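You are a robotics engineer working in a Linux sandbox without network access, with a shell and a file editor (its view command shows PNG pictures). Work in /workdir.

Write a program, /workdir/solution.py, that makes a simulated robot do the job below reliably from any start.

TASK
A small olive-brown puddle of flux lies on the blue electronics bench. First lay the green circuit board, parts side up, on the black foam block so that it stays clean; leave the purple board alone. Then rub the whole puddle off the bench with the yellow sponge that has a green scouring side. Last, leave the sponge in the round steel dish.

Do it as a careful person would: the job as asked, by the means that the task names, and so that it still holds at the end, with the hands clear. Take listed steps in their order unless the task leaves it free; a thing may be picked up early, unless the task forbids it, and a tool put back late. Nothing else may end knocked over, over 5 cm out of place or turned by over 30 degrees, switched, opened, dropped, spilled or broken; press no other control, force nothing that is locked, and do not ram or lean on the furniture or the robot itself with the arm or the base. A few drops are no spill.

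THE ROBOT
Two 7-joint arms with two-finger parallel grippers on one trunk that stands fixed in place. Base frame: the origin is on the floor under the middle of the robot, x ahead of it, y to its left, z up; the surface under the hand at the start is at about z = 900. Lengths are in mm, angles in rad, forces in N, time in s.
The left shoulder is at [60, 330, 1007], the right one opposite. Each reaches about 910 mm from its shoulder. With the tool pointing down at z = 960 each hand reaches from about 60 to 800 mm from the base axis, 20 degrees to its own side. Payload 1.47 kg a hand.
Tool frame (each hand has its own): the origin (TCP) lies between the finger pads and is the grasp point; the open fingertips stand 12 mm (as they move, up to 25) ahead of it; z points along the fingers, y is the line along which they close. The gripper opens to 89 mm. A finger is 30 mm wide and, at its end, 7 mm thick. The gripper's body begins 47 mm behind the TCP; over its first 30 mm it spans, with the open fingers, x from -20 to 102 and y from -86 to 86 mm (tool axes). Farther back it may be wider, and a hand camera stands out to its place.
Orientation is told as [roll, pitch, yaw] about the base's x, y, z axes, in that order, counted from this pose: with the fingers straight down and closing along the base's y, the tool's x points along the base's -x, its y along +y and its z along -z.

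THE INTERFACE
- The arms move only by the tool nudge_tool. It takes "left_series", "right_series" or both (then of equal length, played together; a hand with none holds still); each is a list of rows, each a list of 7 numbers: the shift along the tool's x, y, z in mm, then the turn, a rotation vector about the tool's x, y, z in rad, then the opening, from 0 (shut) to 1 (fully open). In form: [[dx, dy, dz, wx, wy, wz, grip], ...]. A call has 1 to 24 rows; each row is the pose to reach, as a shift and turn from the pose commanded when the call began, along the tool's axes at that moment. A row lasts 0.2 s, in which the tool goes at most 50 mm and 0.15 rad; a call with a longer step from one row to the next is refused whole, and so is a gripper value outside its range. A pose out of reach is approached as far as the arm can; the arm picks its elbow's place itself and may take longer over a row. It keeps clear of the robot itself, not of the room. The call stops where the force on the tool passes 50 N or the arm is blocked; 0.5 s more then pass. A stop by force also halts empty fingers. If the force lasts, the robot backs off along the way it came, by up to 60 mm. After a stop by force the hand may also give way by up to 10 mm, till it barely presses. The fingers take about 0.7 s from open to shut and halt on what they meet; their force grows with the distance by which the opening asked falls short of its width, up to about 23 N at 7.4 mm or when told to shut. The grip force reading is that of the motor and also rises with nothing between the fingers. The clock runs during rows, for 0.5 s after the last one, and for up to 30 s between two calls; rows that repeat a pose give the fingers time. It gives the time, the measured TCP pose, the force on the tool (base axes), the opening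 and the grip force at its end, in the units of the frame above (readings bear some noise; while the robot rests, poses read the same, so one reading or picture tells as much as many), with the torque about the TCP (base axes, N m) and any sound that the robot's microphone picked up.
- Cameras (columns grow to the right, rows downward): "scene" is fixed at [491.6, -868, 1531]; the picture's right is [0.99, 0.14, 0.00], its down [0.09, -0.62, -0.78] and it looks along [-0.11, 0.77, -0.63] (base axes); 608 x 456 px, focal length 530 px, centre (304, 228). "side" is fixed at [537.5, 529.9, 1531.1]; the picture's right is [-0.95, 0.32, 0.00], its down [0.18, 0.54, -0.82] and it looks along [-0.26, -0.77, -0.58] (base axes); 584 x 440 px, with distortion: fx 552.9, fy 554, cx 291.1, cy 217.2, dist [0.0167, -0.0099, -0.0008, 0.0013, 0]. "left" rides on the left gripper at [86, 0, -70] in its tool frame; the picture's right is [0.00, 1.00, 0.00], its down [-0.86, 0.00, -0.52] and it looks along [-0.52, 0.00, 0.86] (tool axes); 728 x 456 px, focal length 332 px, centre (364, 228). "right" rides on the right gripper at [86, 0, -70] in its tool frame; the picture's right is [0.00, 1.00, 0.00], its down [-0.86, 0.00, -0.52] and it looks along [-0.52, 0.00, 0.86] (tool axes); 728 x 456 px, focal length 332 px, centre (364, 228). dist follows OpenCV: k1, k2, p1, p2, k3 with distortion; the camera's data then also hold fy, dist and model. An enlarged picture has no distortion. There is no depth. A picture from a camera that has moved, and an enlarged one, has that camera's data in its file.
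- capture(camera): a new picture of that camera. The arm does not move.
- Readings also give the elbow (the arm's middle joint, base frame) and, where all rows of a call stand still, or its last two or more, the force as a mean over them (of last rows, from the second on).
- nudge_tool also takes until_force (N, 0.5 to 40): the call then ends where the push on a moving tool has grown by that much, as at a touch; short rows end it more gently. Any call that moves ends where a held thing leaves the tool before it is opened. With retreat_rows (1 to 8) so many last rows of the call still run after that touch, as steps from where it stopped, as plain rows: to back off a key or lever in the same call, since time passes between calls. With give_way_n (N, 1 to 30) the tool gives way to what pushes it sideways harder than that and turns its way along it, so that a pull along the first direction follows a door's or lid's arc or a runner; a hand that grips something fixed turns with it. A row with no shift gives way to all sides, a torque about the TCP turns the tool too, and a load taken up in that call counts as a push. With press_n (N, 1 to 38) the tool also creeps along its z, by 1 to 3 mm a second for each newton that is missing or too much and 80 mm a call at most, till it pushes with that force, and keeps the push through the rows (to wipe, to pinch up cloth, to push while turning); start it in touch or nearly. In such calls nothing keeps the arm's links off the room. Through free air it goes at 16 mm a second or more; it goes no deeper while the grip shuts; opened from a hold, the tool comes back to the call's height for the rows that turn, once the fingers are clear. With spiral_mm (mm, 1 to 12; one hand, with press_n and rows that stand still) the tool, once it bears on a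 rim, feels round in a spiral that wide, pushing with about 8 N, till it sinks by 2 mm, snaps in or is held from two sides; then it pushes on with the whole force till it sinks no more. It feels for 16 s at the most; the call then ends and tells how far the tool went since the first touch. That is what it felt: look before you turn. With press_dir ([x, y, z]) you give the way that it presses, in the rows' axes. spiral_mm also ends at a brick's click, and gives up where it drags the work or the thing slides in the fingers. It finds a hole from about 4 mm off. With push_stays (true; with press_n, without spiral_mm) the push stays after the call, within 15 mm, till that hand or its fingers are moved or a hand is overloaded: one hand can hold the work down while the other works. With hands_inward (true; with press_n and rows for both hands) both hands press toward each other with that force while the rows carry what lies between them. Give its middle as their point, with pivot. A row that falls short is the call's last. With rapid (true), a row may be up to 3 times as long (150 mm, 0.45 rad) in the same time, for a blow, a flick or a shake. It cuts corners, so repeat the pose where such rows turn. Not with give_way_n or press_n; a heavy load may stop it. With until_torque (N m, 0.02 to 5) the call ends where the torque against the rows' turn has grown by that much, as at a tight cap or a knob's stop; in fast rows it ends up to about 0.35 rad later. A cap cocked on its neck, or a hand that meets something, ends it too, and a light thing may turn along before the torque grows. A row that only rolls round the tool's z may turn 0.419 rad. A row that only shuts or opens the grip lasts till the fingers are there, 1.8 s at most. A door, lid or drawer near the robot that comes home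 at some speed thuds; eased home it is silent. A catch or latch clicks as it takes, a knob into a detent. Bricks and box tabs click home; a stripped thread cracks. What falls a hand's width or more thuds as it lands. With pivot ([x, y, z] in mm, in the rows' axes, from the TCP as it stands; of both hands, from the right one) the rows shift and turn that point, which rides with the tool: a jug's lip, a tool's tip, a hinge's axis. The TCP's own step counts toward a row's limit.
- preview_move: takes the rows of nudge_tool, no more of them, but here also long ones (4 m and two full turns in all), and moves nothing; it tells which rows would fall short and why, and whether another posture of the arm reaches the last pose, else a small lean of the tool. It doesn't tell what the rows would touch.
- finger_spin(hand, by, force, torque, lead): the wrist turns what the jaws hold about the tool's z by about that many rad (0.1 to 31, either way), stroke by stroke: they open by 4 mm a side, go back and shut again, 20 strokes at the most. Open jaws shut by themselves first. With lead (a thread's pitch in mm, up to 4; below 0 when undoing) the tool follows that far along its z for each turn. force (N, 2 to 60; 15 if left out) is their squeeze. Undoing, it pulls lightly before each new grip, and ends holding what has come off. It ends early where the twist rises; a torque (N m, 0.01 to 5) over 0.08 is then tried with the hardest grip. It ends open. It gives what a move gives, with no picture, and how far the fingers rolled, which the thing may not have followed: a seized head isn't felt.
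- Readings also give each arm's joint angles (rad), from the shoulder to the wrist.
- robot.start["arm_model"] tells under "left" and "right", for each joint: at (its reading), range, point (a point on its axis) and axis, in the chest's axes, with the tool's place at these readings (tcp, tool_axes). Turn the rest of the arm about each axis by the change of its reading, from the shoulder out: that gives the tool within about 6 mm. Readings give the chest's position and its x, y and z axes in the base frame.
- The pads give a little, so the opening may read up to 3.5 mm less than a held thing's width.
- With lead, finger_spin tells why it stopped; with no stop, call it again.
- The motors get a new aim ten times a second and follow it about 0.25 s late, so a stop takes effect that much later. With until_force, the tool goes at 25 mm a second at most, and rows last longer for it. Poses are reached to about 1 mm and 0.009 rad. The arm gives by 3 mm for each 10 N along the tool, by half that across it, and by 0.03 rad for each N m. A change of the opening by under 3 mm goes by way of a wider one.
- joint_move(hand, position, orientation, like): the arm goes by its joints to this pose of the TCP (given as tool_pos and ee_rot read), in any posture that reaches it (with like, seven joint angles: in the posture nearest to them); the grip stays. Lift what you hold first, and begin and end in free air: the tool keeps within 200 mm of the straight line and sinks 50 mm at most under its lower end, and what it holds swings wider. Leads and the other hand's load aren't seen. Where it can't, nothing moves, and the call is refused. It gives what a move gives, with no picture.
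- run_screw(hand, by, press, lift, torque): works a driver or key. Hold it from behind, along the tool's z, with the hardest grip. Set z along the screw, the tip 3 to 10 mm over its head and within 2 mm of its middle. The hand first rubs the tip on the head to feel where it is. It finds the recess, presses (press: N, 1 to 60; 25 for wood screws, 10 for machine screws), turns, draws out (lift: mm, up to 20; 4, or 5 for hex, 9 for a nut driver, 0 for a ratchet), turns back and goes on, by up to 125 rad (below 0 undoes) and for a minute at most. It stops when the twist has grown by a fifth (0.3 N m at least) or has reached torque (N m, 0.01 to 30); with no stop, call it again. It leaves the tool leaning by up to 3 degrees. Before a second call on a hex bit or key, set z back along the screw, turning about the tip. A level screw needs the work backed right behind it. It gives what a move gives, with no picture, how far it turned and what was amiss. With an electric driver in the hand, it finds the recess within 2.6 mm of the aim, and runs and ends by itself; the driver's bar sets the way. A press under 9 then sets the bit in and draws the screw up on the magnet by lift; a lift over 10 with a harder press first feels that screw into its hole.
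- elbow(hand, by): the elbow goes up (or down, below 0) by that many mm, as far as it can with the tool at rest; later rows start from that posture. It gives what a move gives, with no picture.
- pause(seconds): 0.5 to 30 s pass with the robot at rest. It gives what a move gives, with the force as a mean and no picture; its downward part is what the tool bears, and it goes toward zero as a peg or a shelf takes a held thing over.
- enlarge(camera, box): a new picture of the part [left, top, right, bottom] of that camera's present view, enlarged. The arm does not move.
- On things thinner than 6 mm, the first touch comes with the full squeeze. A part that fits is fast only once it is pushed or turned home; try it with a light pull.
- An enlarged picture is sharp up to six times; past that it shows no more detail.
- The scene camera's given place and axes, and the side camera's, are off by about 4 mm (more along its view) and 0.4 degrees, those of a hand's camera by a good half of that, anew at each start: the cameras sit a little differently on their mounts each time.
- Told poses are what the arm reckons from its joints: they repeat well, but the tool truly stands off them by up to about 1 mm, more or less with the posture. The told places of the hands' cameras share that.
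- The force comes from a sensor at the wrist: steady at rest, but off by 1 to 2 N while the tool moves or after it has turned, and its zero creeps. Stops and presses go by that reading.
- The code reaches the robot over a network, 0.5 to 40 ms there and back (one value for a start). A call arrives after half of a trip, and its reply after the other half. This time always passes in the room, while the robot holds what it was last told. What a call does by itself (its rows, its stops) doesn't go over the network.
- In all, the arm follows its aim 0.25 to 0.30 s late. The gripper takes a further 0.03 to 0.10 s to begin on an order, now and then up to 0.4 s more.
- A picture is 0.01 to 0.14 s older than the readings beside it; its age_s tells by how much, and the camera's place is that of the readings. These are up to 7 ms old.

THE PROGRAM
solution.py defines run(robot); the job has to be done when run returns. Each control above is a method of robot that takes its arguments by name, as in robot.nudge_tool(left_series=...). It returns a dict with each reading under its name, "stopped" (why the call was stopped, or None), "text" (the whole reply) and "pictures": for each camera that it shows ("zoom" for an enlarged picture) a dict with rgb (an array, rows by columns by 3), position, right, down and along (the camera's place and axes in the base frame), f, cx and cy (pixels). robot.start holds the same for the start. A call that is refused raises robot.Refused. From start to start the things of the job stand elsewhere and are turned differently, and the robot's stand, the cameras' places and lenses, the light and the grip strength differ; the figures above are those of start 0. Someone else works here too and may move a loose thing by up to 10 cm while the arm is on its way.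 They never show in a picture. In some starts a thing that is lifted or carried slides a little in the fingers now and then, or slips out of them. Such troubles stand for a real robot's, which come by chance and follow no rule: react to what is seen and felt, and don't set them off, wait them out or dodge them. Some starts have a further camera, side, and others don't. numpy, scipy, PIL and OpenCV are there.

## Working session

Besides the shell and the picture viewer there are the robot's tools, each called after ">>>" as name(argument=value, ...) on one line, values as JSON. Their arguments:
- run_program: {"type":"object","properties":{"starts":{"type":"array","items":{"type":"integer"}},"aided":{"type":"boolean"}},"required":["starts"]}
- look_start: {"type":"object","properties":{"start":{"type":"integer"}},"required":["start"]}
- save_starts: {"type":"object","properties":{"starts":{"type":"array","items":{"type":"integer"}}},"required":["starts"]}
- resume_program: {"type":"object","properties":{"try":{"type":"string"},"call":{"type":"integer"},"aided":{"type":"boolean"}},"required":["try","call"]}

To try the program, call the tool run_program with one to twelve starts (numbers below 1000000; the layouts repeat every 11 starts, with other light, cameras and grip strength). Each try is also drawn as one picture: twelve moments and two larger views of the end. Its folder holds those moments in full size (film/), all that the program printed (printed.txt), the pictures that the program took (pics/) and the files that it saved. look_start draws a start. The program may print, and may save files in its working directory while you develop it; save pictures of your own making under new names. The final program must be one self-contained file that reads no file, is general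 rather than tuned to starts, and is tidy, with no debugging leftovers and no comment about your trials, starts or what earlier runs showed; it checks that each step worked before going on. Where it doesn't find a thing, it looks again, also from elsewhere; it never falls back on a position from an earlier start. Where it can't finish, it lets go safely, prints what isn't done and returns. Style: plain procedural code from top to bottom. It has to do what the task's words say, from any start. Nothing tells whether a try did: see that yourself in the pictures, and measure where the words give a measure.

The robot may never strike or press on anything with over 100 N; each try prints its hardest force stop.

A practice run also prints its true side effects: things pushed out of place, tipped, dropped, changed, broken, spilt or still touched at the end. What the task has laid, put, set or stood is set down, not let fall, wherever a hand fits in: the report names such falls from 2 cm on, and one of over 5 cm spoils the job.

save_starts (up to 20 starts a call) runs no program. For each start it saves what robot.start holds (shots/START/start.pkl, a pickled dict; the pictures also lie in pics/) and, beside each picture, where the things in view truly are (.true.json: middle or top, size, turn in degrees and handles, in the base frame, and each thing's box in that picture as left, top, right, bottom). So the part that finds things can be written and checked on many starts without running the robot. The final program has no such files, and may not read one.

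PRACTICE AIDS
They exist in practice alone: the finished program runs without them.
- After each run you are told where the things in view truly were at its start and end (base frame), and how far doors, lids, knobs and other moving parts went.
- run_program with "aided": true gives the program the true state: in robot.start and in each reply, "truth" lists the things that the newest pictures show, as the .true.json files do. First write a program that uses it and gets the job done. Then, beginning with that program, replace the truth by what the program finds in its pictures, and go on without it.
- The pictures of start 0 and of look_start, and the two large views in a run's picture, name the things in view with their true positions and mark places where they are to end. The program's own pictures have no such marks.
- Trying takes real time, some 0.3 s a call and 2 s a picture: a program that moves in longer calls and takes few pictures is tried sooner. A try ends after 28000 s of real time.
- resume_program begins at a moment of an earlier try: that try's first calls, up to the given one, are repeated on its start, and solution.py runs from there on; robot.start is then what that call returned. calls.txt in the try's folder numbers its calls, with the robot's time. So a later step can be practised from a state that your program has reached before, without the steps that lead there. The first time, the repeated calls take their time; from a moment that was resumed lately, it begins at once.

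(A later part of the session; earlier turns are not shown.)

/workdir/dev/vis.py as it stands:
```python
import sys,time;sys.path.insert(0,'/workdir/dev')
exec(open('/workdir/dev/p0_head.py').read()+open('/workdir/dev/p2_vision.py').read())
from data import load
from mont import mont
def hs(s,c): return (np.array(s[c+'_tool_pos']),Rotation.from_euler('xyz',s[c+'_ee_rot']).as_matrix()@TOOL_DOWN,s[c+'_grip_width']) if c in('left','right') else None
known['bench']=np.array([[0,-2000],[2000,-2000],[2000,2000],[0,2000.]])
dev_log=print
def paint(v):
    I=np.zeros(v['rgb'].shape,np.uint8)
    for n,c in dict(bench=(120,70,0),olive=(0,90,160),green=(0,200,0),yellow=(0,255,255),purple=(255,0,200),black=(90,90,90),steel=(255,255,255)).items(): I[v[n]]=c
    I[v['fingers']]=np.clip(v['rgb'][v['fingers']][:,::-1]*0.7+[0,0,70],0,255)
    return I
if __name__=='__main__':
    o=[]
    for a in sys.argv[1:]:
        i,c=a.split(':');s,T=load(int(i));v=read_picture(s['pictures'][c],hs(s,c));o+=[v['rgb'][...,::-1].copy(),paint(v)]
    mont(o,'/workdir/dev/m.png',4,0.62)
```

```bash
cd /workdir && cat dev/p2_vision.py
```

```text
# ---------------------------------------------------------------- pictures

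def tip_reach(opening):
    """How far the fingertips stand ahead of the TCP at this opening."""
    return float(np.interp(opening, [0, 49, 59, 67, 76, 89], [24.3, 23.1, 21.4, 19.6, 16.8, 12]))


def project(view, points):
    rel = np.asarray(points, float) - view["position"]
    depth = np.maximum(rel @ view["along"], 5.0)
    return np.stack([view["cx"] + view["f"] * (rel @ view["right"]) / depth,
                     view["cy"] + view["f"] * (rel @ view["down"]) / depth], -1)


def rays(view, u, v):
    return (view["along"] + np.multiply.outer((u - view["cx"]) / view["f"], view["right"])
            + np.multiply.outer((v - view["cy"]) / view["f"], view["down"]))


def back_project(view, u, v, height=0.0):
    """Where the rays of these pixels meet the level plane at this height over the bench."""
    ray = rays(view, u, v)
    depth = (BENCH_Z + height - view["position"][2]) / np.minimum(ray[..., 2], -0.05)
    return view["position"][:2] + ray[..., :2] * depth[..., None]


def grow(mask, pixels):
    disc = cv2.getStructuringElement(cv2.MORPH_ELLIPSE, (2 * pixels + 1, 2 * pixels + 1))
    return cv2.dilate(mask.astype(np.uint8), disc) > 0


def shrink(mask, pixels):
    return ~grow(~mask, pixels)


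def hull_mask(view, pixels):
    mask = np.zeros(view["rgb"].shape[:2], np.uint8)
    if len(pixels):
        cv2.fillConvexPoly(mask, cv2.convexHull(np.round(pixels).astype(np.int32)), 1)
    return mask > 0


def blobs(view, mask, least_area):
    """The connected parts of a mask that cover at least this area of bench, largest first."""
    labels, count = ndimage.label(mask)
    areas = np.bincount(labels.ravel(), view["area"].ravel(), count + 1)[1:]
    return [labels == i + 1 for i in np.argsort(-areas) if areas[i] >= least_area]


def finger_mask(view, position, axes, opening):
    """The part of a hand camera's picture that its own fingers hide."""
    mask = np.zeros(view["rgb"].shape[:2], bool)
    tip = tip_reach(opening) + 2
    for side in (-1, 1):
        for profile in ([(0, tip), (8, tip), (17, tip - 22), (22, tip - 60), (0, tip - 60)],
                        [(0, tip - 50), (22, tip - 50), (40, -75), (-8, -75)]):
            corners = np.array([(x, side * (opening / 2 + y), z) for x in (-17, 17) for y, z in profile])
            mask |= hull_mask(view, project(view, position + corners @ axes.T))
    return grow(mask, 8)


def balanced(picture):
    """A picture's colours, smoothed and scaled so that the bench has its usual blue."""
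    rgb = cv2.GaussianBlur(picture["rgb"].astype(np.float32), (0, 0), 1.0)
    red, green, blue = rgb.transpose(2, 0, 1)
    bluish = (blue > 1.25 * red) & (green > 1.15 * red) & (blue > green) & (blue < 1.5 * green) & (green > 50)
    return rgb * BENCH_RGB / np.median(rgb[bluish], axis=0) if bluish.sum() > 500 else rgb


def calibrate_camera(picture, position, axes):
    """Note how far the camera sits off its told place, from where the fully open fingertips show."""
    camera["brightest"] = np.maximum(camera["brightest"], balanced(picture).max(axis=2))
    labels, _ = ndimage.label(grow(shrink(camera["brightest"] < 70, 3), 3))
    rows, columns = np.nonzero(np.isin(labels, labels[-1]) & (labels > 0))
    across_rays, tips = [], []
    for side in (-1, 1):
        tip = position + axes @ [14.3, side * FULL_OPENING / 2, tip_reach(FULL_OPENING)]
        u, v = project(picture, tip)
        near = np.hypot(columns - u, rows - v) < 50
        if not near.any():
            return
        near &= rows < rows[near].min() + 12
        jut = -side * columns - rows
        corner = near & (jut >= jut[near].max() - 1)
        ray = rays(picture, columns[corner].mean(), rows[corner].mean())
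        across_rays.append(np.eye(3) - np.outer(ray, ray) / (ray @ ray))
        tips.append(across_rays[-1] @ (tip - picture["position"]))
    error, misfit = np.linalg.lstsq(np.vstack(across_rays), np.hstack(tips), rcond=None)[:2]
    dev_log("camera", (error @ axes).round(1), misfit.round(2))  #DEV
    if misfit.sum() < 0.8 and np.linalg.norm(error) < 12:
        camera["error"] = error @ axes


def read_picture(picture, hand_state):
    """A picture with masks of its colours, judged against the bench's own blue."""
    view = dict(picture)
    red, green, blue = (balanced(picture) + 8).transpose(2, 0, 1)
    r, b, light = np.log(red / green), np.log(blue / green), green / (BENCH_RGB[1] + 8)

    rows, columns = np.indices(r.shape)
    view["xy"] = back_project(view, columns, rows)
    down, across = np.gradient(view["xy"], axis=(0, 1))
    view["area"] = np.abs(down[..., 0] * across[..., 1] - down[..., 1] * across[..., 0])
    view["warmth"] = r - b
    dark = (light < 0.45) & (np.abs(r) < 0.25) & (np.abs(b) < 0.25) | (light < 0.35) & (b > 0)
    view["fingers"] = finger_mask(view, *hand_state) & shrink(grow(dark, 5), 3)
    grey = (np.abs(r) < 0.2) & (np.abs(b) < 0.25) & (b - r < 0.33)
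    colours = {"bench": (r < -0.2) & (r > -0.9) & (b > 0.02) & (b < 0.45) & (b - r >= 0.33),
               "green": (b < -0.06) & (r < 0.35 * b) & ((r < -0.38) | (green - red > 30)),
               "yellow": (b < -0.4) & (r >= 0.35 * b) & (r < 0.35),
               "olive": (b < -0.05) & (b > -0.55) & (r > -0.38) & (r < -0.08),
               "purple": (b > 0.4) & (r > 0.03),
               "black": grey & (light < 0.6),
               "steel": grey & (light > 0.4)}
    for name, mask in colours.items():
        view[name] = mask & ~view["fingers"]
    return view


def note_bench(view):
    """Widen the bench's known outline by the part of it that a picture shows, and all behind that."""
    for blob in blobs(view, shrink(view["bench"], 3), 5000)[:1]:
        points = np.vstack([known["bench"], view["xy"][blob]])
        points = np.vstack([points, points * [0, 1] + [SHOULDER["right"][0] + REACH, 0]])
        known["bench"] = cv2.convexHull(points.astype(np.float32))[:, 0]


def on_bench(xy, margin):
    """Whether points lie at least this far inside the bench's known outline."""
    edges = np.roll(known["bench"], -1, axis=0) - known["bench"]
    inward = edges[:, ::-1] * [-1, 1] / np.linalg.norm(edges, axis=1)[:, None]
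    return np.all(xy @ inward.T - (known["bench"] * inward).sum(axis=1) >= margin, axis=-1)


def body_axes(place):
    return cv2.Rodrigues(np.array([*place[4:], 0.0]))[0] @ cv2.Rodrigues(np.array([0.0, 0.0, place[3]]))[0]


def body_points(name, place):
    length, width, thickness, radius = SHAPES[name]
    angles = (np.arange(24) + 0.5) * np.pi / 12
    unit = np.stack([np.cos(angles), np.sin(angles)], 1)
    ring = np.sign(unit) * [length / 2 - radius, width / 2 - radius] + unit * radius
    points = np.vstack([np.insert(ring, 2, z, axis=1) for z in (-thickness, 0)])
    return points @ body_axes(place).T + [place[0], place[1], BENCH_Z + place[2]]


def outline(view, name, place):
    pixels = project(view, body_points(name, place))
    return pixels[cv2.convexHull(pixels.astype(np.float32), returnPoints=False)[:, 0]]


def fit_outline(view, name, row_sums, place, free):
    """Vary the free entries of a place till the thing's outline encloses the most evidence."""
    unit = np.array([1, 1, 1, 0.02, 0.03, 0.03])[free]

    def varied(change):
        result = np.array(place, float)
        result[free] += change * unit
        return result

    def loss(change):
        corners = outline(view, name, varied(change))
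        edges = np.roll(corners, -1, axis=0) - corners
        samples = corners[:, None] + edges[:, None] * np.linspace(0.02, 0.98, 25)[:, None]
        sums = ndimage.map_coordinates(row_sums, [samples[..., 1] + 1, samples[..., 0] + 0.5],
                                       order=1, mode="nearest")
        return -sums.mean(axis=1) @ edges[:, 1]

    change = np.zeros(len(free))
    for size in (12, 4):
        simplex = change + size * np.vstack([np.zeros(len(free)), np.eye(len(free))])
        best = minimize(loss, change, method="Nelder-Mead",
                        options={"initial_simplex": simplex, "xatol": 0.2, "fatol": 2, "maxfev": 400})
        change = best.x
    return varied(change), -best.fun


def own_pixels(view, name):
    """Masks of the pixels that look like a thing, and of those that tell nothing about it."""
    green, yellow, fingers = view["green"], view["yellow"], view["fingers"]
    if name == "sponge":
        return green, fingers
    if name == "dish":
        hidden = fingers | grow(green | yellow, 2) | (view["black"] | (view["warmth"] > 0)) & ~view["steel"]
        return view["steel"] & ~hidden, hidden
    board = np.zeros_like(green)
    for blob in blobs(view, shrink(grow(green | shrink(view["olive"], 1), 3), 3), 500):
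        if green[blob].mean() > 0.15:
            board |= hull_mask(view, np.argwhere(blob & ~grow(yellow, 4))[:, ::-1])
    board &= ~view["bench"] & ~fingers
    if name == "board":
        return board, fingers | yellow & ~board
    hidden = fingers | grow(board | yellow, 2)
    return view["black"] & ~hidden, hidden


def ring_guesses(view, evidence):
    """Rough places for the dish: where a circle like its rim has steel inside and none outside."""
    x, y = np.meshgrid(np.arange(150, 900, 4.0), np.arange(-900, 500, 4.0), indexing="ij")
    pixels = project(view, np.stack([x, y, np.full(x.shape, BENCH_Z + HEIGHTS["dish"])], -1))
    plan = ndimage.map_coordinates(evidence, [pixels[..., 1], pixels[..., 0]], order=1)
    beyond = np.hypot(*np.mgrid[-24:25, -24:25]) * 4 - SHAPES["dish"][3]
    inner, outer = beyond < 0, (beyond > 0) & (beyond < 16)
    match = cv2.filter2D(plan, -1, inner / inner.sum() - outer / outer.sum(), borderType=cv2.BORDER_CONSTANT)
    peaks = np.argwhere((match == ndimage.maximum_filter(match, 21)) & (match > 0.3))
    for i, j in sorted(peaks, key=lambda peak: -match[tuple(peak)])[:4]:
        yield [x[i, j], y[i, j], HEIGHTS["dish"], 0, 0, 0]


def blob_guesses(view, name, own, height):
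    """Rough places for a thing, two for each blob of its colour and about its size."""
    length, width, thickness, _ = SHAPES[name]
    solid = shrink(grow(own, 2), 2)
    if name == "foam":
        solid = grow(shrink(solid, 5), 5)
    for blob in blobs(view, solid, 0.2 * length * width):
        rows, columns = np.nonzero(blob)
        points = back_project(view, columns, rows, height - thickness / 2)
        centre, sides, degrees = cv2.minAreaRect(points.astype(np.float32))
        if max(sides) < 2.2 * length:
            for quarter in (0, 90):
                yield [*centre, height, np.radians(degrees + quarter), 0, 0]


def judge(view, name, place, own, hidden):
    """How well the picture shows this thing at this place (1 at best), and the share of it in sight."""
    corners = outline(view, name, place)
    whole = cv2.contourArea(corners.astype(np.float32))
    inside = hull_mask(view, corners)
    around = grow(inside, 3 + int(min(np.sqrt(whole) / 15, 20))) & ~grow(inside, 2)
    if (inside & ~hidden).sum() < 150 or (around & ~hidden).sum() < 30:
        return 0.0, 0.0
    if name in ("board", "sponge"):
        face = shrink(hull_mask(view, np.argwhere(view["green"] & inside)[:, ::-1]), 2) & ~view["fingers"]
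        has_parts = (face & ~view["green"] & ~grow(view["yellow"], 3)).sum() > 0.03 * face.sum()
        looks_right = has_parts == (name == "board")
    else:
        in_hand = view["fingers"] | view["green"] | view["yellow"]
        looks_right = (around & view["bench"]).sum() > 0.35 * (around & ~in_hand).sum()
    contrast = own[inside & ~hidden].mean() - own[around & ~hidden].mean()
    return looks_right * contrast, (inside & ~hidden).sum() / whole


def plausible(place, hint):
    xy = np.array(place[:2])
    near_hint = hint is None or np.linalg.norm(xy - hint[:2]) < 150
    return near_hint and on_bench(xy, 10) and np.linalg.norm(xy - SHOULDER["right"]) < REACH


def locate(view, name, hint=None, least_seen=0.6, may_lean=False):
    """The place of a thing in one picture, or None. With a hint, it is sought near that place only."""
    own, hidden = own_pixels(view, name)
    evidence = np.where(own, 1.0, np.where(hidden, -0.02, -1.0))
    row_sums = np.cumsum(np.pad(cv2.GaussianBlur(evidence, (0, 0), 1.0), 1), axis=1)
    if name == "dish":
        guesses = ring_guesses(view, evidence)
    else:
        guesses = blob_guesses(view, name, own, HEIGHTS[name] if hint is None else hint[2])
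    guesses = [guess for guess in guesses if plausible(guess, hint)]

    best, best_score = None, 0.55 if name == "dish" else 0.72
    for guess in guesses if hint is None else [hint, *guesses]:
        place, gain = fit_outline(view, name, row_sums, guess, [0, 1] if name == "dish" else [0, 1, 3])
        if may_lean and gain > 0:
            for free in ([0, 1, 2, 3], [0, 1, 2, 3, 4, 5]):
                other, other_gain = fit_outline(view, name, row_sums, place, free)
                differs = abs(other[2] - place[2]) > 6 or np.linalg.norm(other[4:] - place[4:]) > 0.15
                if differs and other_gain > 1.025 * gain and other[2] > HEIGHTS[name] - 5:
                    place, gain = other, other_gain
        score, seen = judge(view, name, place, own, hidden)
        DBG.append((name, np.round(place, 2).tolist(), round(float(score), 2), round(float(seen), 2)))  #DEV
        if score > best_score + 0.01 and seen >= least_seen and plausible(place, hint):
            best, best_score = place, score
    return best


def grid_points(points):
    """Bench points thinned out to one for each 10 mm square."""
    return np.unique(np.round(np.reshape(points, (-1, 2)) / 10), axis=0) * 10


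def find_puddle(view):
    """Bench points of the largest olive blob that has bare bench all round it."""
    for blob in blobs(view, grow(shrink(view["olive"], 2), 2), 300):
        around = grow(blob, 7) & ~grow(blob, 3)
        cut_off = blob[[0, -1]].any() or blob[:, [0, -1]].any() or view["fingers"][around].any()
        if not cut_off and view["bench"][around].mean() > 0.8:
            return grid_points(view["xy"][blob])
    return grid_points([])


def find_smears(view, centre):
    """Blobs round a spot that are less blue than the bench and belong to no larger thing."""
    distance = np.linalg.norm(view["xy"] - centre, axis=2)
    patch = (distance < 65) & ~grow(view["fingers"], 10)
    for blob in blobs(view, ~view["bench"], 50):
        if distance[blob].max() > 80 or (view["green"] | view["yellow"] | view["purple"])[blob].mean() > 0.2:
            patch &= ~grow(blob, 14)
    if not (patch & view["bench"]).any():
        return blobs(view, patch, 8)
    warmth = cv2.GaussianBlur(view["warmth"], (0, 0), 2.0)
    dev_log("warmth", np.round(np.percentile(warmth[patch] - np.median(warmth[patch]), [90, 99, 99.9, 100]), 3), round(view["area"][patch].sum()))  #DEV
    return blobs(view, patch & (warmth > np.median(warmth[patch & view["bench"]]) + 0.11), 8)


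def find_equipment(view):
    """Bench points under or behind the large things that stand on the bench."""
    covered = on_bench(view["xy"], 25) & ~view["bench"] & ~view["fingers"] & ~grow(view["yellow"], 3)
    covered &= np.linalg.norm(view["xy"] - SHOULDER["right"], axis=2) < REACH + 150
    for name in SHAPES:
        if known[name] is not None:
            covered &= ~grow(hull_mask(view, outline(view, name, known[name])), 8)
    large = blobs(view, grow(shrink(covered, 4), 4), 15000)
    return grid_points(view["xy"][np.any(large, axis=0)] if large else [])
DBG=[];DBG2=[]  #DEV
```

```bash
cd /workdir && sed -n 1,330p dev/p3_job.py
```

```text
# ---------------------------------------------------------------- looking for things

def look(robot):
    picture = robot.capture(camera="right")["pictures"]["right"]
    if now["right_grip_width"] > FULL_OPENING - 1:
        calibrate_camera(picture, *tool_pose())
    picture["position"] = picture["position"] + tool_pose()[1] @ camera["error"]
    dev_save(picture, (*tool_pose(), now["right_grip_width"]))  #DEV
    view = read_picture(picture, (*tool_pose(), now["right_grip_width"]))
    note_bench(view)
    return view


def take_note(view):
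    """Note from a wide picture where the things of the job lie, and what has to be kept clear of."""
    for name in SHAPES:
        place = locate(view, name, least_seen=0.75)
        if place is not None:
            known[name] = place
            rest.setdefault(name, place)
    puddle = find_puddle(view)
    if len(puddle) > 0.8 * len(known["puddle"]):
        known["puddle"] = puddle
    for blob in blobs(view, shrink(grow(view["purple"], 4), 4), 1500)[:1]:
        known["purple"] = grid_points(np.vstack([known["purple"], view["xy"][blob]]))
    known["equipment"] = grid_points(np.vstack([known["equipment"], find_equipment(view)]))


def survey(robot, spot):
    """Look over the bench, about straight ahead, from high above a spot."""
    now["right_opening"] = FULL_OPENING
    yaw = choose_yaw(spot, [(wish, 2 * abs(wish)) for wish in np.arange(-1.2, 1.3, 0.2)], 0.02)
    travel(robot, np.array([*spot, BENCH_Z + SURVEY_HEIGHT]), yaw)
    view = look(robot)
    take_note(view)
    return view


def lying_flat(name, xy, yaw):
    return np.array([*xy[:2], HEIGHTS[name], yaw, 0, 0])


def find(robot, name):
    """Look for a thing with the empty hand: where it was last seen, then all over the bench."""
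    last = lying_flat(name, known[name], known[name][3])
    now["right_opening"] = FULL_OPENING
    travel(robot, np.array([*last[:2], BENCH_Z + TRAVEL_HEIGHT + 20]), choose_yaw(last, [(tool_yaw(), 0)], 0.1))
    view = look(robot)
    place = locate(view, name, last, 0.35, may_lean=name in ("board", "sponge"))
    spots = sorted(SURVEY_SPOTS, key=lambda spot: np.linalg.norm(spot - last[:2]))
    while place is None and spots:
        view = survey(robot, spots.pop(0))
        place = locate(view, name)
    if place is None:
        raise RuntimeError(f"the {name} is nowhere to be seen")
    known[name] = place
    return view


def get_bearings(robot):
    """Put the left hand aside and look until everything of the job has been seen."""
    calibrate_camera(robot.start["pictures"]["right"], *tool_pose())
    for hand in SHOULDER:
        view = read_picture(robot.start["pictures"][hand], (*tool_pose(hand), now[hand + "_grip_width"]))
        note_bench(view)
        take_note(view)
    move(robot, [300, tool_pose("left")[0][1] + 60, BENCH_Z + 300], hand="left")
    move(robot, [260, 420, BENCH_Z + 300], tool_yaw("left") + 0.9, hand="left")
    for spot in SURVEY_SPOTS:
        survey(robot, spot)
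        missing = [name for name in (*SHAPES, "puddle") if known[name] is None or not len(known[name])]
        if not missing:
            return
    raise RuntimeError("nowhere to be seen: " + ", ".join(missing))


# ---------------------------------------------------------------- picking up

def holding():
    """Whether something keeps the fingers from closing as far as they were told."""
    return now["right_grip_width"] > now["right_opening"] and now["right_grip_force"] > 2


def hover_over(robot, name):
    """Bring the open hand close over a thing, until a picture shows it lying right below."""
    for _ in range(8):
        place = known[name]
        now["right_opening"] = FULL_OPENING
        z = max(body_points(name, place)[:, 2].max() + 55, BENCH_Z + 75)
        travel(robot, np.array([*place[:2], z]), choose_yaw(place, [(place[3], 0)], 0.03))
        view = look(robot)
        place = locate(view, name, lying_flat(name, place, place[3]), 0.3, may_lean=True)
        if place is None:
            find(robot, name)
            continue
        place[3] = tool_yaw() + wrap(place[3] - tool_yaw(), np.pi)
        known[name] = place
        if np.linalg.norm(place[:2] - tool_pose()[0][:2]) < 15 and abs(place[3] - tool_yaw()) < 0.15:
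            return place, view
    raise RuntimeError(f"the hand can't get over the {name}")


def finger_room(view, name, place, opening):
    """The shift along a thing at which the fingers land on the barest bench, and the area in their way."""
    itself = grow(hull_mask(view, outline(view, name, place)) | view["yellow"], 6)
    in_way = shrink(on_bench(view["xy"], 25) & ~view["bench"] & ~view["fingers"] & ~itself, 2)
    along, across = ((view["xy"][in_way] - place[:2]) @ turned(place[3])).T
    options = []
    for shift in (0, -8, 8, -16, 16):
        under = (np.abs(along - shift) < 17) & (np.abs(across) > 30) & (np.abs(across) < opening / 2 + 10)
        area = view["area"][in_way][under].sum()
        options.append((area + 4 * abs(shift), shift, area))
    dev_log("room", np.round(options)[:, 2].tolist())  #DEV
    return min(options)[1:]


def reach_down(robot, place, shift, above, opening):
    """Come down on a thing's top, shifted along it, feeling the way. Returns how far it stopped short.

    The tool tilts with a leaning thing, as far as the arm's reach and the equipment nearby allow.
    """
    most_tilt = 0.15 if grasp.pop("blocked", False) else 0.55
    for share in np.linspace(min(1, most_tilt / max(np.linalg.norm(place[4:]), 0.01)), 0, 6):
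        tilt = share * place[4:]
        up = body_axes([*place[:4], *tilt])[:, 2]
        target = place[:3] + [0, 0, BENCH_Z] + shift * body_axes(place)[:, 0] + above * up
        wrist = target + (32 + WRIST_TO_TCP) * up - [*SHOULDER["right"], SHOULDER_Z]
        has_room = crowding(target + 80 * up, place[3]) <= crowding(target, place[3]) + 4
        if has_room and np.linalg.norm(wrist) < WRIST_REACH:
            break
    sag = 30 * np.linalg.norm(place[4:] - tilt)   # by how much an end hangs low after a grip that isn't square
    grasp.update(offset=np.array([-shift, 0.0]), twist=0.0, opening=opening, sag=sag)
    now["right_opening"] = float(opening)
    move(robot, target + 32 * up, place[3], tilt, step=25)
    move(robot, target, place[3], tilt, step=4, until_force=4)
    short = (tool_pose()[0] - target) @ up
    grasp["blocked"] = short > 8 and np.linalg.norm(tilt) > 0.16
    return short


def still_lies_at(robot, name, place):
    seen = locate(look(robot), name, place, 0.3)
    return seen is not None and np.linalg.norm(seen[:2] - place[:2]) < 9


def pinch_board_edges(robot, place, shift):
    """Pinch the board's long edges with the fingertips resting on the bench."""
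    if reach_down(robot, place, shift, tip_reach(73) + 5, 73) > 8 or not still_lies_at(robot, "board", place):
        return False
    under_bench = [*tool_pose()[0][:2], BENCH_Z + tip_reach(73) - 8]
    move(robot, under_bench, place[3], step=1.2, until_force=3)
    if tool_pose()[0][2] > BENCH_Z + tip_reach(73) + 2.5:
        set_opening(robot, 66)                  # a finger may be resting on a neighbour
        move(robot, under_bench, place[3], step=1.2, until_force=4)
    else:
        nudge(robot, [[0, 0, -1.5, 0, 0, 0]])   # the fingertips advance as they close
    set_opening(robot, 50)
    grasp["z"] = tool_pose()[0][2]
    grasp["edges_missed"] = not (holding() and 55 < now["right_grip_width"] < 64)
    return not grasp["edges_missed"]


def pinch_connector(robot, place, view):
    """Take a leaning, raised or hemmed-in board by its yellow connector."""
    rows, columns = np.nonzero(view["yellow"] & hull_mask(view, outline(view, "board", place)))
    if not len(rows):
        return False
    along, _ = (back_project(view, columns, rows, place[2] + 10).mean(axis=0) - place[:2]) @ turned(place[3])
    lowest = body_points("board", place)[:, 2].min() - BENCH_Z
    place = place - [0, 0, lowest - (HEIGHTS["foam"] if lowest > 13 else 0), 0, 0, 0]
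    above = tip_reach(CONNECTOR_WIDTH) + 3
    short = reach_down(robot, place, np.sign(along) * CONNECTOR_OFFSET, above, CONNECTOR_WIDTH + 18)
    if short > 8:
        return False
    set_opening(robot, CONNECTOR_WIDTH - 12)
    grasp["z"] = BENCH_Z + HEIGHTS["board"] + above + short + grasp["sag"]
    return holding()


def pick_up_board(robot):
    """Grasp the board and lift it clear of the foam's top. Returns whether it came along."""
    place, view = hover_over(robot, "board")
    shift, in_way = finger_room(view, "board", place, 73)
    flat = place[2] == HEIGHTS["board"] and not np.any(place[4:])
    if flat and in_way < 50 and not grasp.pop("edges_missed", False):
        return pinch_board_edges(robot, place, shift) and lift_to(robot, HEIGHTS["foam"] + 16)
    return pinch_connector(robot, place, view) and lift_to(robot, HEIGHTS["foam"] + 26)


def pick_up_sponge(robot, clearance):
    """Squeeze the sponge across its width, well above its underside, and lift that to this height."""
    place, view = hover_over(robot, "sponge")
    shift, _ = finger_room(view, "sponge", place, 76)
    short = reach_down(robot, place, shift, -1, 76)
    if short > 10 or not still_lies_at(robot, "sponge", place):
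        return False
    set_opening(robot, SPONGE_SQUEEZE)
    if now["right_grip_force"] < 8:
        set_opening(robot, SPONGE_SQUEEZE - 4)
    grasp["z"] = BENCH_Z + HEIGHTS["sponge"] + 5 + short + grasp["sag"]   # it bulges as it is squeezed
    if np.linalg.norm(place[:2] - known["dish"][:2]) < 135:
        clearance = OVER_RIM
    return holding() and lift_to(robot, clearance)


# ---------------------------------------------------------------- carrying and setting down

def lift_to(robot, clearance):
    """Bring the held thing's underside to this height. Returns whether it is still held."""
    return not move(robot, [*tool_pose()[0][:2], grasp["z"] + clearance], step=12) and holding()


def carry(robot, goal, yaw, keep_off):
    """Carry the held thing level to a spot, round the given bench points. Returns whether it got there."""
    start, z = tool_pose()[0][:2], tool_pose()[0][2]
    goal = goal - turned(yaw) @ grasp["offset"]
    routes = []
    for share in np.mgrid[0:1:5j, 0:1:5j].reshape(2, -1).T:
        via = start + (goal - start) * share
        route = np.vstack([np.linspace(start, via, 12), np.linspace(via, goal, 12)])
        lengths = np.linalg.norm(np.diff(route, axis=0), axis=1)
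        gaps = np.linalg.norm(route[1:, None] - keep_off, axis=2).min(axis=1, initial=60)
        routes.append((lengths @ (1 + (60 - gaps) / 20), lengths[:11].sum() / max(lengths.sum(), 1), *via))
    cost, progress, *via = min(routes)
    if cost < routes[0][0] - 10:
        if move(robot, [*via, z], tool_yaw() + progress * (yaw - tool_yaw()), step=25) or not holding():
            return False
    return not move(robot, [*goal, z], yaw, step=25) and holding()


def check_seat(view, name):
    """Note from a picture how the held thing sits in the hand, as it may have slid."""
    position, yaw = tool_pose()[0], tool_yaw()
    expected = lying_flat(name, position[:2] + turned(yaw) @ grasp["offset"], yaw + grasp["twist"])
    expected[2] += position[2] - grasp["z"]
    place = locate(view, name, expected, 0.65, may_lean=name == "board")
    if place is not None and np.linalg.norm(place[:2] - expected[:2]) < 45:
        grasp.update(offset=(place[:2] - position[:2]) @ turned(yaw), twist=wrap(place[3] - yaw, np.pi))
    return lying_flat(name, position[:2] + turned(yaw) @ grasp["offset"], yaw + grasp["twist"])


def lower_onto(robot, height):
    """Lower the held thing onto something of about this height. Returns the height at which it bore."""
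    x, y, z = tool_pose()[0]
    if not move(robot, [x, y, min(grasp["z"] + height + 7, z)], step=4, until_force=3.5):
        move(robot, [x, y, grasp["z"] + height - 16], step=1.5, until_force=3)
    elif now["right_wrist_force"][2] < 1.5:
        move(robot, [x, y, grasp["z"] + height - 16], step=2, until_force=4)
    return tool_pose()[0][2] - grasp["z"]


def let_go(robot):
    """Open the fingers just clear of the thing, draw them back and rise."""
    set_opening(robot, max(grasp["opening"], now["right_opening"]))
    nudge(robot, [[0, 0, -back, 0, 0, 0] for back in (6, 16, 30)])
    go_to_height(robot, TRAVEL_HEIGHT + 20)


def start_over(robot, name):
    """Put a thing that is still held down on its free spot, empty the hand and look for the thing anew."""
    if holding() and tool_pose()[0][2] > grasp["z"] + 12:
        yaw = choose_yaw(rest[name], [(rest[name][3] - grasp["twist"], 0)], 0.1)
        carry(robot, rest[name][:2], yaw, np.vstack([known["puddle"], known["purple"]]))
        if holding():
            lower_onto(robot, 0)
    known[name] = lying_flat(name, tool_pose()[0][:2] + turned(tool_yaw()) @ grasp["offset"], tool_yaw())
    let_go(robot)
    return find(robot, name)


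# ---------------------------------------------------------------- step 1: the board

def set_board_on_foam(robot):
    """Carry the held board over the foam, line the two up by sight and lower it till it bears."""
    for _ in range(5):
        foam = known["foam"]
        aligned = foam[3] - grasp["twist"]
        yaw = choose_yaw(foam, [(aligned, 0), (aligned + np.pi / 2, 4)], 0.1)
        if not carry(robot, foam[:2], yaw, np.vstack([known["puddle"], known["purple"]])):
            return False
        view = look(robot)
        board = check_seat(view, "board")
        seen = locate(view, "foam", foam, 0.1)
        if seen is None and view["bench"][hull_mask(view, outline(view, "foam", foam))].mean() > 0.08:
            known["foam_in_doubt"] = True
            return False
        if seen is not None:
            if np.linalg.norm(seen[:2] - foam[:2]) < 8 and abs(wrap(seen[3] - foam[3], np.pi)) < 0.12:
                seen[3] = foam[3]   # its turn was better seen while it lay in the open
            foam = known["foam"] = seen
        if np.linalg.norm(board[:2] - foam[:2]) < 5 and abs(wrap(board[3] - foam[3], np.pi / 2)) < 0.1:
            break
    if lower_onto(robot, HEIGHTS["foam"]) > HEIGHTS["foam"] - 8:
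        return holding()
    known["foam_in_doubt"] = True
    if holding():
        lift_to(robot, HEIGHTS["foam"] + 18)
    return False


def board_lies_on_foam(view):
    """Whether the board lies level at the foam's height, with next to no foam showing beside it."""
    board = known["board"]
    under = [*board[:2], board[2] - HEIGHTS["board"], known["foam"][3], 0, 0]
    covered = hull_mask(view, outline(view, "foam", under))
    near = np.linalg.norm(view["xy"] - view["xy"][covered].mean(axis=0), axis=2) < 90
    stray = blobs(view, view["black"] & ~covered, 1)
    showing = sum(view["area"][shrink(blob, 3) & near].sum() for blob in stray if (blob & grow(covered, 2)).any())
    dev_log("foam showing", round(showing))  #DEV
    return 10 < board[2] < 38 and np.linalg.norm(board[4:]) < 0.15 and showing < 700


def lay_board_on_foam(robot):
    for _ in range(8):
        if pick_up_board(robot) and set_board_on_foam(robot):
            known["board"] = known["foam"].copy()
            let_go(robot)
            view = find(robot, "board")
            if board_lies_on_foam(view):
                return
        else:
            view = start_over(robot, "board")
        print("The board hasn't been laid on the foam yet; taking it again.")
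        foam = locate(view, "foam", known["foam"], 0.3)
        if foam is not None:
            known["foam"] = foam
        if known.pop("foam_in_doubt", False) and foam is None:
            find(robot, "foam")
```

```bash
cd /workdir && sed -n '331,$p' dev/p3_job.py
```

```text
    raise RuntimeError("the board wouldn't stay in the hand or on the foam")


# ---------------------------------------------------------------- step 2: the puddle

def rub_path(centre, yaw):
    """Spots for the sponge's middle, a row apart: lanes along, lanes across, then a spiral inward."""
    corners = [(0, 0)]
    corners += [(end, lane) for lane in (0, -16, 16) for end in (-30, 30, -30)]
    corners += [(lane, end) for lane in (-20, 0, 20) for end in (28, -28, 28)]
    angles = np.linspace(0, 6 * np.pi, 42)
    radii = np.interp(angles, [0, 2.5 * np.pi, 6 * np.pi], [36, 36, 0])
    corners = np.array(corners + list(zip(radii * np.sin(angles), radii * np.cos(angles))))

    neighbours = np.vstack([known["purple"], known["equipment"],
                            *(body_points(name, known[name])[:, :2] for name in ("foam", "dish"))])
    neighbours = (neighbours - centre) @ turned(yaw)
    for corner in corners:
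        while np.linalg.norm(corner) > 8 and np.all(np.abs(neighbours - corner) < (52, 42), axis=1).any():
            corner *= 0.9
    legs = [np.linspace(a, b, int(np.linalg.norm(b - a) / 17) + 2)[1:] for a, b in zip(corners, corners[1:])]
    return centre + np.vstack(legs) @ turned(yaw).T


def rub(robot, centre):
    """Press the held sponge on the bench and rub round a spot. Returns whether the grip stayed good."""
    check_seat(look(robot), "sponge")
    if np.linalg.norm(grasp["offset"]) > 22 or lower_onto(robot, 0) > 12 or not holding():
        return False
    path = rub_path(centre, tool_yaw()) - turned(tool_yaw()) @ grasp["offset"] / 2
    for part in [np.tile(tool_pose()[0][:2], (5, 1)), *np.array_split(path, (len(path) + 23) // 24)]:
        position, axes = tool_pose()
        steps = [[*(axes.T @ [*(spot - position[:2]), 0]), 0, 0, 0] for spot in part]
        stop = nudge(robot, steps, press_n=RUB_FORCE)
        fingertips = tool_pose()[0][2] - tip_reach(now["right_grip_width"])
        if stop or not holding() or fingertips < BENCH_Z + 2:
            return False
    return True


def flux_left(robot, centre):
    """Bench points round a spot that still aren't the bench's blue, or None if the sponge was lost."""
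    left = []
    if not lift_to(robot, OVER_RIM):
        return None
    for ahead in (35, 65, 95):
        if not carry(robot, centre + turned(tool_yaw()) @ [ahead, 0], tool_yaw(), known["purple"]):
            return None
        view = look(robot)
        for blob in find_smears(view, centre):
            left.extend(view["xy"][blob])
    return grid_points(left)


def wipe_puddle(robot):
    """Rub until no flux is to be seen. Ends with the sponge in the hand."""
    survey(robot, known["puddle"].mean(axis=0) - [100, 0])
    middle = spot = (known["puddle"].min(axis=0) + known["puddle"].max(axis=0)) / 2
    for _ in range(8):
        left = None
        if holding() or pick_up_sponge(robot, 30):
            yaw = choose_yaw(spot, [(wish, abs(wish)) for wish in np.arange(-1.4, 1.5, 0.2)], 0.1)
            if carry(robot, spot, yaw, known["purple"]) and rub(robot, spot):
                rest["sponge"] = lying_flat("sponge", middle, yaw)
                left = flux_left(robot, middle)
        if left is None:
            print("The sponge isn't well in the hand; taking it again.")
            start_over(robot, "sponge")
        elif len(left):
            print("Some flux is left; rubbing again.")
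            spot = (left.min(axis=0) + left.max(axis=0) + middle) / 3
        else:
            return
    raise RuntimeError("flux is still on the bench")


# ---------------------------------------------------------------- step 3: the sponge

def set_sponge_in_dish(robot):
    """Carry the held sponge over the dish, centre it by sight and lower it till it bears."""
    ahead, leftward = known["dish"][:2] - tool_pose()[0][:2]
    lengthwise = np.arctan2(leftward, ahead)
    yaw = choose_yaw(known["dish"], [(lengthwise + off, abs(off)) for off in np.arange(-1.4, 1.5, 0.2)], 0.3)
    for _ in range(5):
        dish = known["dish"]
        if not carry(robot, dish[:2], yaw, known["purple"]):
            return False
        view = look(robot)
        sponge = check_seat(view, "sponge")
        dish = locate(view, "dish", dish, 0.1)
        if dish is None:
            known["dish_in_doubt"] = True
            return False
        known["dish"] = dish
        if np.linalg.norm(sponge[:2] - dish[:2]) < 5:
            break
    if lower_onto(robot, 12) < HEIGHTS["dish"] - 12:
        return holding()
    known["dish_in_doubt"] = True
    if holding():
        lift_to(robot, OVER_RIM + 10)
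    return False


def sponge_lies_in_dish(view):
    dish, sponge = locate(view, "dish", known["dish"], 0.1), known["sponge"]
    if dish is not None:
        known["dish"] = dish
    return dish is not None and np.linalg.norm(sponge[:2] - dish[:2]) < 22 and np.linalg.norm(sponge[4:]) < 0.2


def leave_sponge_in_dish(robot):
    for _ in range(8):
        if (holding() or pick_up_sponge(robot, OVER_RIM)) and set_sponge_in_dish(robot):
            known["sponge"] = lying_flat("sponge", known["dish"], tool_yaw())
            let_go(robot)
            if sponge_lies_in_dish(find(robot, "sponge")):
                return
        else:
            start_over(robot, "sponge")
        print("The sponge hasn't been set in the dish yet; taking it again.")
        if known.pop("dish_in_doubt", False):
            find(robot, "dish")
    raise RuntimeError("the sponge wouldn't stay in the hand or in the dish")


# ---------------------------------------------------------------- the job

def clear_away(robot):
    """Set down whatever is still held and take the hand up and back from the work."""
    if holding():
        lower_onto(robot, 0)
        let_go(robot)
    x, y, _ = tool_pose()[0]
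    travel(robot, np.array([min(x, 400), y, BENCH_Z + SURVEY_HEIGHT]), tool_yaw())


def run(robot):
    now.update(robot.start, left_opening=FULL_OPENING, right_opening=FULL_OPENING)
    known.update(dict.fromkeys(SHAPES))
    known.update(dict.fromkeys(["bench", "puddle", "purple", "equipment"], grid_points([])))
    camera.update(brightest=0, error=np.zeros(3))
    grasp.update(z=BENCH_Z + TRAVEL_HEIGHT)
    to_do = ["lay the green board on the foam", "rub off the puddle", "leave the sponge in the dish"]
    try:
        get_bearings(robot)
        for step in (lay_board_on_foam, wipe_puddle, leave_sponge_in_dish):
            step(robot)
            print("Done:", to_do.pop(0))
    except (RuntimeError, robot.Refused) as trouble:
        print(f"Stopped: {trouble}. Not done: {'; '.join(to_do)}.")
    try:
        clear_away(robot)
    except robot.Refused as trouble:
        print(f"The hand couldn't be taken clear: {trouble}")
```

```bash
cd /workdir/dev && export OMP_NUM_THREADS=1 && cat sum.sh res.py p9_dev.py && for d in 15 16 17 19 20 21; do echo "== $d"; cat ../runs/014_start$d/printed.txt; grep -E "room|warmth|foam showing|fell short" ../runs/014_start$d/log.txt; grep camera ../runs/014_start$d/log.txt | tail -1; tail -1 ../runs/014_start$d/calls.txt | cut -c1-100; done
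```

```text
# compact log: sum.sh DIR FROM_PATTERN N
grep -vE '^camera|^room' /workdir/runs/$1/log.txt | sed -n "/$2/,\$p" | head -$3 | sed -E 's/\.0([],)])/\1/g; s/ +/ /g; s/unsoldered/b/; s/antistatic/f/; s/locate/L/; s/, /,/g; s/the force on the tool ch/STOP/; s/ F \[0,0,0\]//; s/^(#[0-9]+) r [0-9.]+/\1/' | awk '/TRUE f/{if($0==f)next;f=$0} /TRUE b/{if($0==b)next;b=$0} {printf "%s%s",($0~/^picture/?"\n":"; "),$0}'; echo
# plan views of the puddle's place: before, and contrast-enhanced after the wipe
import pickle,re,glob
from vis import *
o=[]
for d in sys.argv[1:]:
    L=open(f'/workdir/runs/{d}/log.txt').read().split('\n')
    ns=[int(L[i-1].split()[1]) for i,l in enumerate(L) if l.startswith('warmth') and L[i-1].startswith('picture')][-2:]
    K=pickle.load(open(f'/workdir/runs/{d}/k{ns[0]:02d}.pkl','rb'))[0];c=K['puddle'].mean(0)
    for n in [1]+ns:
        p,h=pickle.load(open(f'/workdir/runs/{d}/v{n:02d}.pkl','rb'))
        a,b=np.meshgrid(np.arange(-100,100,.8),np.arange(-100,100,.8),indexing='ij')
        uv=project(p,np.stack([c[0]+a,c[1]+b,0*a+900],-1)).astype(np.float32)
        I=cv2.remap(cv2.GaussianBlur(p['rgb'][...,::-1],(0,0),1),uv[...,0],uv[...,1],cv2.INTER_LINEAR).astype(float)
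        if n>1:
            w=np.log((I[...,2]+8)/(I[...,0]+8));w-=np.median(w[90:160,90:160]);I=np.repeat(np.clip(128+w*700,0,255)[...,None],3,2)
        I=I.astype(np.uint8);cv2.putText(I,d[4:],(30,18),0,0.5,(0,255,255),1);o.append(I)
mont(o,'/workdir/dev/m.png',6,1)


import pickle
_n = [0, 0]
def dev_log(*a):
    with open('log.txt', 'a') as f: print(*a, file=f)
def dev_show(h, o):
    r = now; _n[1] += 1
    dev_log('#%d' % _n[1], h[0], r['time'], np.round(r[h+'_tool_pos']).astype(int).tolist()[:2], r[h+'_tool_pos'][2], round(tool_yaw(h), 2), 'F', np.round(r[h+'_wrist_force']).astype(int).tolist(), 'w', r[h+'_grip_width'], round(r[h+'_grip_force']), 'q', round(r[h+'_joint angles'][6], 1), *o.values(), (r['stopped'] or '').split('): ')[-1][:24], *[l for l in r['text'].split('\n') if 'sound' in l or 'heard' in l])
def dev_save(p, hs):
    _n[0] += 1; _n[1] += 1
    dev_log('picture', _n[0])
    pickle.dump((p, hs), open('v%02d.pkl' % _n[0], 'wb'))
    pickle.dump((known, grasp), open('k%02d.pkl' % _n[0], 'wb'))
_locate = locate
def locate(view, name, *a, **k):
    DBG.clear(); p = _locate(view, name, *a, **k)
    dev_log('  locate', name, None if p is None else [*np.round(p[:3]).astype(int).tolist(), *np.round(p[3:], 2).tolist()], sorted({d[2:] for d in DBG})[::-1][:2])
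    return p
== 15
Done: lay the green board on the foam
Done: rub off the puddle
Done: leave the sponge in the dish
room [0.0, 0.0, 0.0, 0.0, 0.0]
foam showing 0
room [0.0, 0.0, 0.0, 0.0, 0.0]
warmth [0.028 0.046 0.057 0.06 ] 7210
warmth [0.024 0.035 0.046 0.048] 7689
warmth [0.017 0.028 0.068 0.082] 6196
camera [ 0.1 -2.5  1.6] [0.09]
65 113.1 s nudge_tool
== 16
Done: lay the green board on the foam
Done: rub off the puddle
Done: leave the sponge in the dish
room [0.0, 0.0, 0.0, 0.0, 0.0]
foam showing 0
room [0.0, 0.0, 0.0, 0.0, 0.0]
warmth [0.032 0.05  0.06  0.064] 7179
warmth [0.032 0.052 0.062 0.065] 7637
warmth [0.025 0.053 0.057 0.059] 6180
camera [-1.4 -0.8  3.1] [0.08]
64 114.9 s nudge_tool
== 17
Done: lay the green board on the foam
Done: rub off the puddle
Done: leave the sponge in the dish
room [0.0, 0.0, 0.0, 0.0, 0.0]
foam showing 0
room [0.0, 0.0, 0.0, 0.0, 0.0]
warmth [0.044 0.061 0.069 0.071] 7225
warmth [0.042 0.071 0.079 0.081] 7639
warmth [0.031 0.064 0.075 0.079] 6122
camera [-3.1  1.5  3.9] [0.04]
66 114.2 s nudge_tool
== 19
Done: lay the green board on the foam
Done: rub off the puddle
Done: leave the sponge in the dish
room [0.0, 0.0, 0.0, 0.0, 0.0]
foam showing 0
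room [0.0, 0.0, 0.0, 0.0, 0.0]
warmth [0.036 0.057 0.07  0.076] 7194
warmth [0.039 0.064 0.072 0.076] 7609
warmth [0.032 0.059 0.072 0.08 ] 6151
camera [-1.6  1.8  3.3] [0.05]
66 117.3 s nudge_tool
== 20
Done: lay the green board on the foam
Done: rub off the puddle
Done: leave the sponge in the dish
room [0.0, 0.0, 0.0, 0.0, 0.0]
foam showing 0
room [0.0, 0.0, 0.0, 0.0, 0.0]
warmth [0.049 0.077 0.087 0.089] 7050
warmth [0.044 0.063 0.074 0.081] 7468
warmth [0.04  0.058 0.064 0.066] 5983
camera [-2.6  1.1  5.6] [0.]
69 119.8 s nudge_tool
== 21
Done: lay the green board on the foam
Done: rub off the puddle
Done: leave the sponge in the dish
room [0.0, 0.0, 0.0, 0.0, 0.0]
foam showing 0
room [0.0, 0.0, 0.0, 0.0, 0.0]
warmth [0.039 0.062 0.07  0.074] 7327
warmth [0.032 0.049 0.059 0.064] 7769
warmth [0.025 0.039 0.047 0.056] 6204
camera [-1.5 -0.6  2.8] [0.01]
68 119.6 s nudge_tool
```

```bash
cd /workdir/dev && export OMP_NUM_THREADS=1 && python3 res.py 014_start15 014_start16 014_start17 014_start19 014_start20 014_start21; ls -t *.png | head -3
```

```text
m.png
m2.png
z.png
```

View /workdir/dev/m.png

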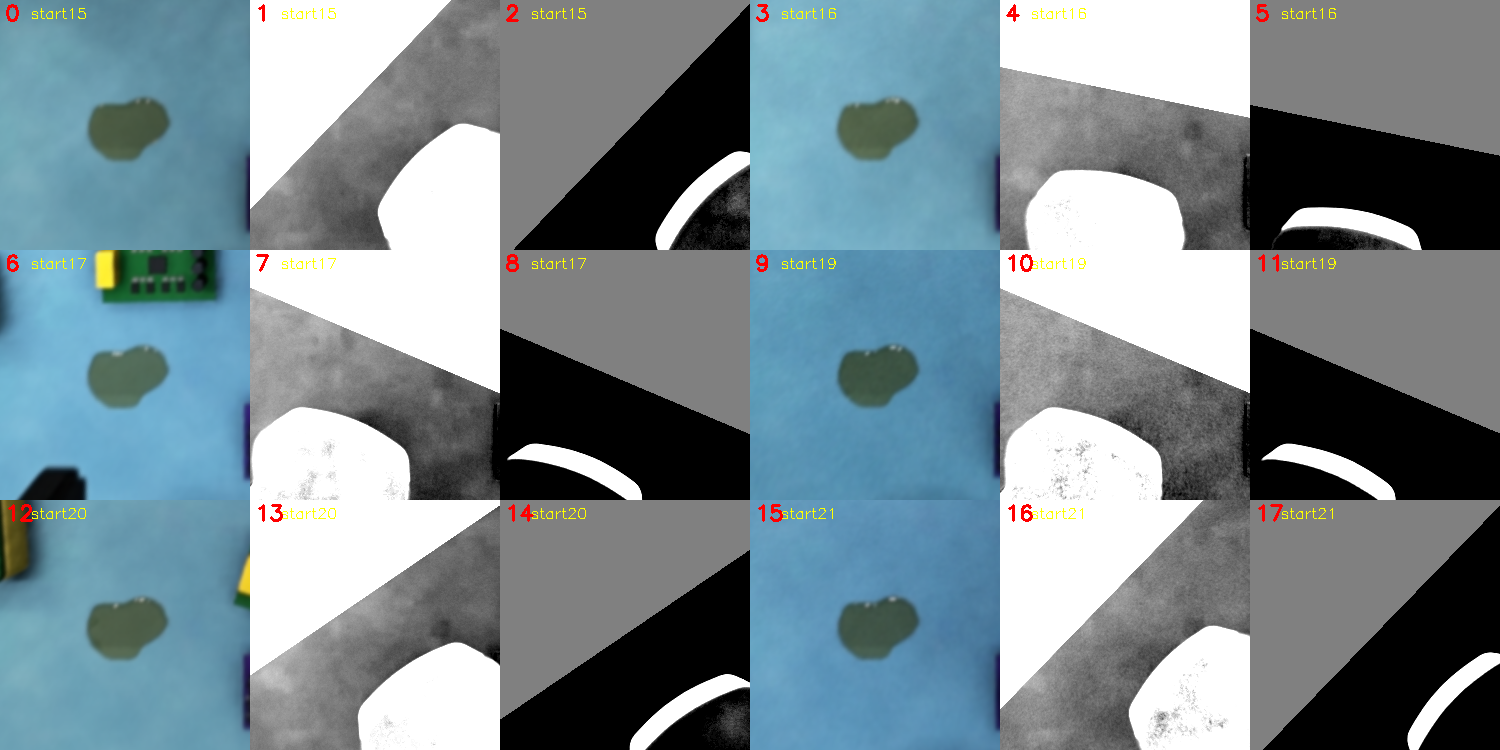

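```bash
cd /workdir && ls runs/014_start20 runs/014_start20/film runs/014_start20/pics | head -80; python3 -c "
from PIL import Image;import glob
for f in sorted(glob.glob('runs/014_start20/film/*'))[-4:]+glob.glob('runs/014_start20/*.png'):
    print(f,Image.open(f).size)"
```

```text
runs/014_start20:
calls.txt
film
film.png
k01.pkl
k02.pkl
k03.pkl
k04.pkl
k05.pkl
k06.pkl
k07.pkl
k08.pkl
k09.pkl
k10.pkl
k11.pkl
k12.pkl
k13.pkl
k14.pkl
log.txt
pics
printed.txt
solution.py
v01.pkl
v02.pkl
v03.pkl
v04.pkl
v05.pkl
v06.pkl
v07.pkl
v08.pkl
v09.pkl
v10.pkl
v11.pkl
v12.pkl
v13.pkl
v14.pkl

runs/014_start20/film:
00_0s.png
01_12s.png
02_26s.png
03_32s.png
04_43s.png
05_54s.png
06_65s.png
07_78s.png
08_96s.png
09_101s.png
10_113s.png
11_120s.png

runs/014_start20/pics:
000_left.json
000_left.png
000_right.json
000_right.png
000_scene.json
000_scene.png
000_side.json
000_side.png
010_right.json
010_right.png
014_right.json
014_right.png
018_right.json
018_right.png
025_right.json
025_right.png
034_right.json
034_right.png
036_right.json
036_right.png
045_right.json
045_right.png
049_right.json
049_right.png
054_right.json
054_right.png
069_right.json
069_right.png
runs/014_start20/film/08_96s.png (640, 400)
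runs/014_start20/film/09_101s.png (640, 400)
runs/014_start20/film/10_113s.png (640, 400)
runs/014_start20/film/11_120s.png (640, 400)
runs/014_start20/film.png (1280, 1000)
```

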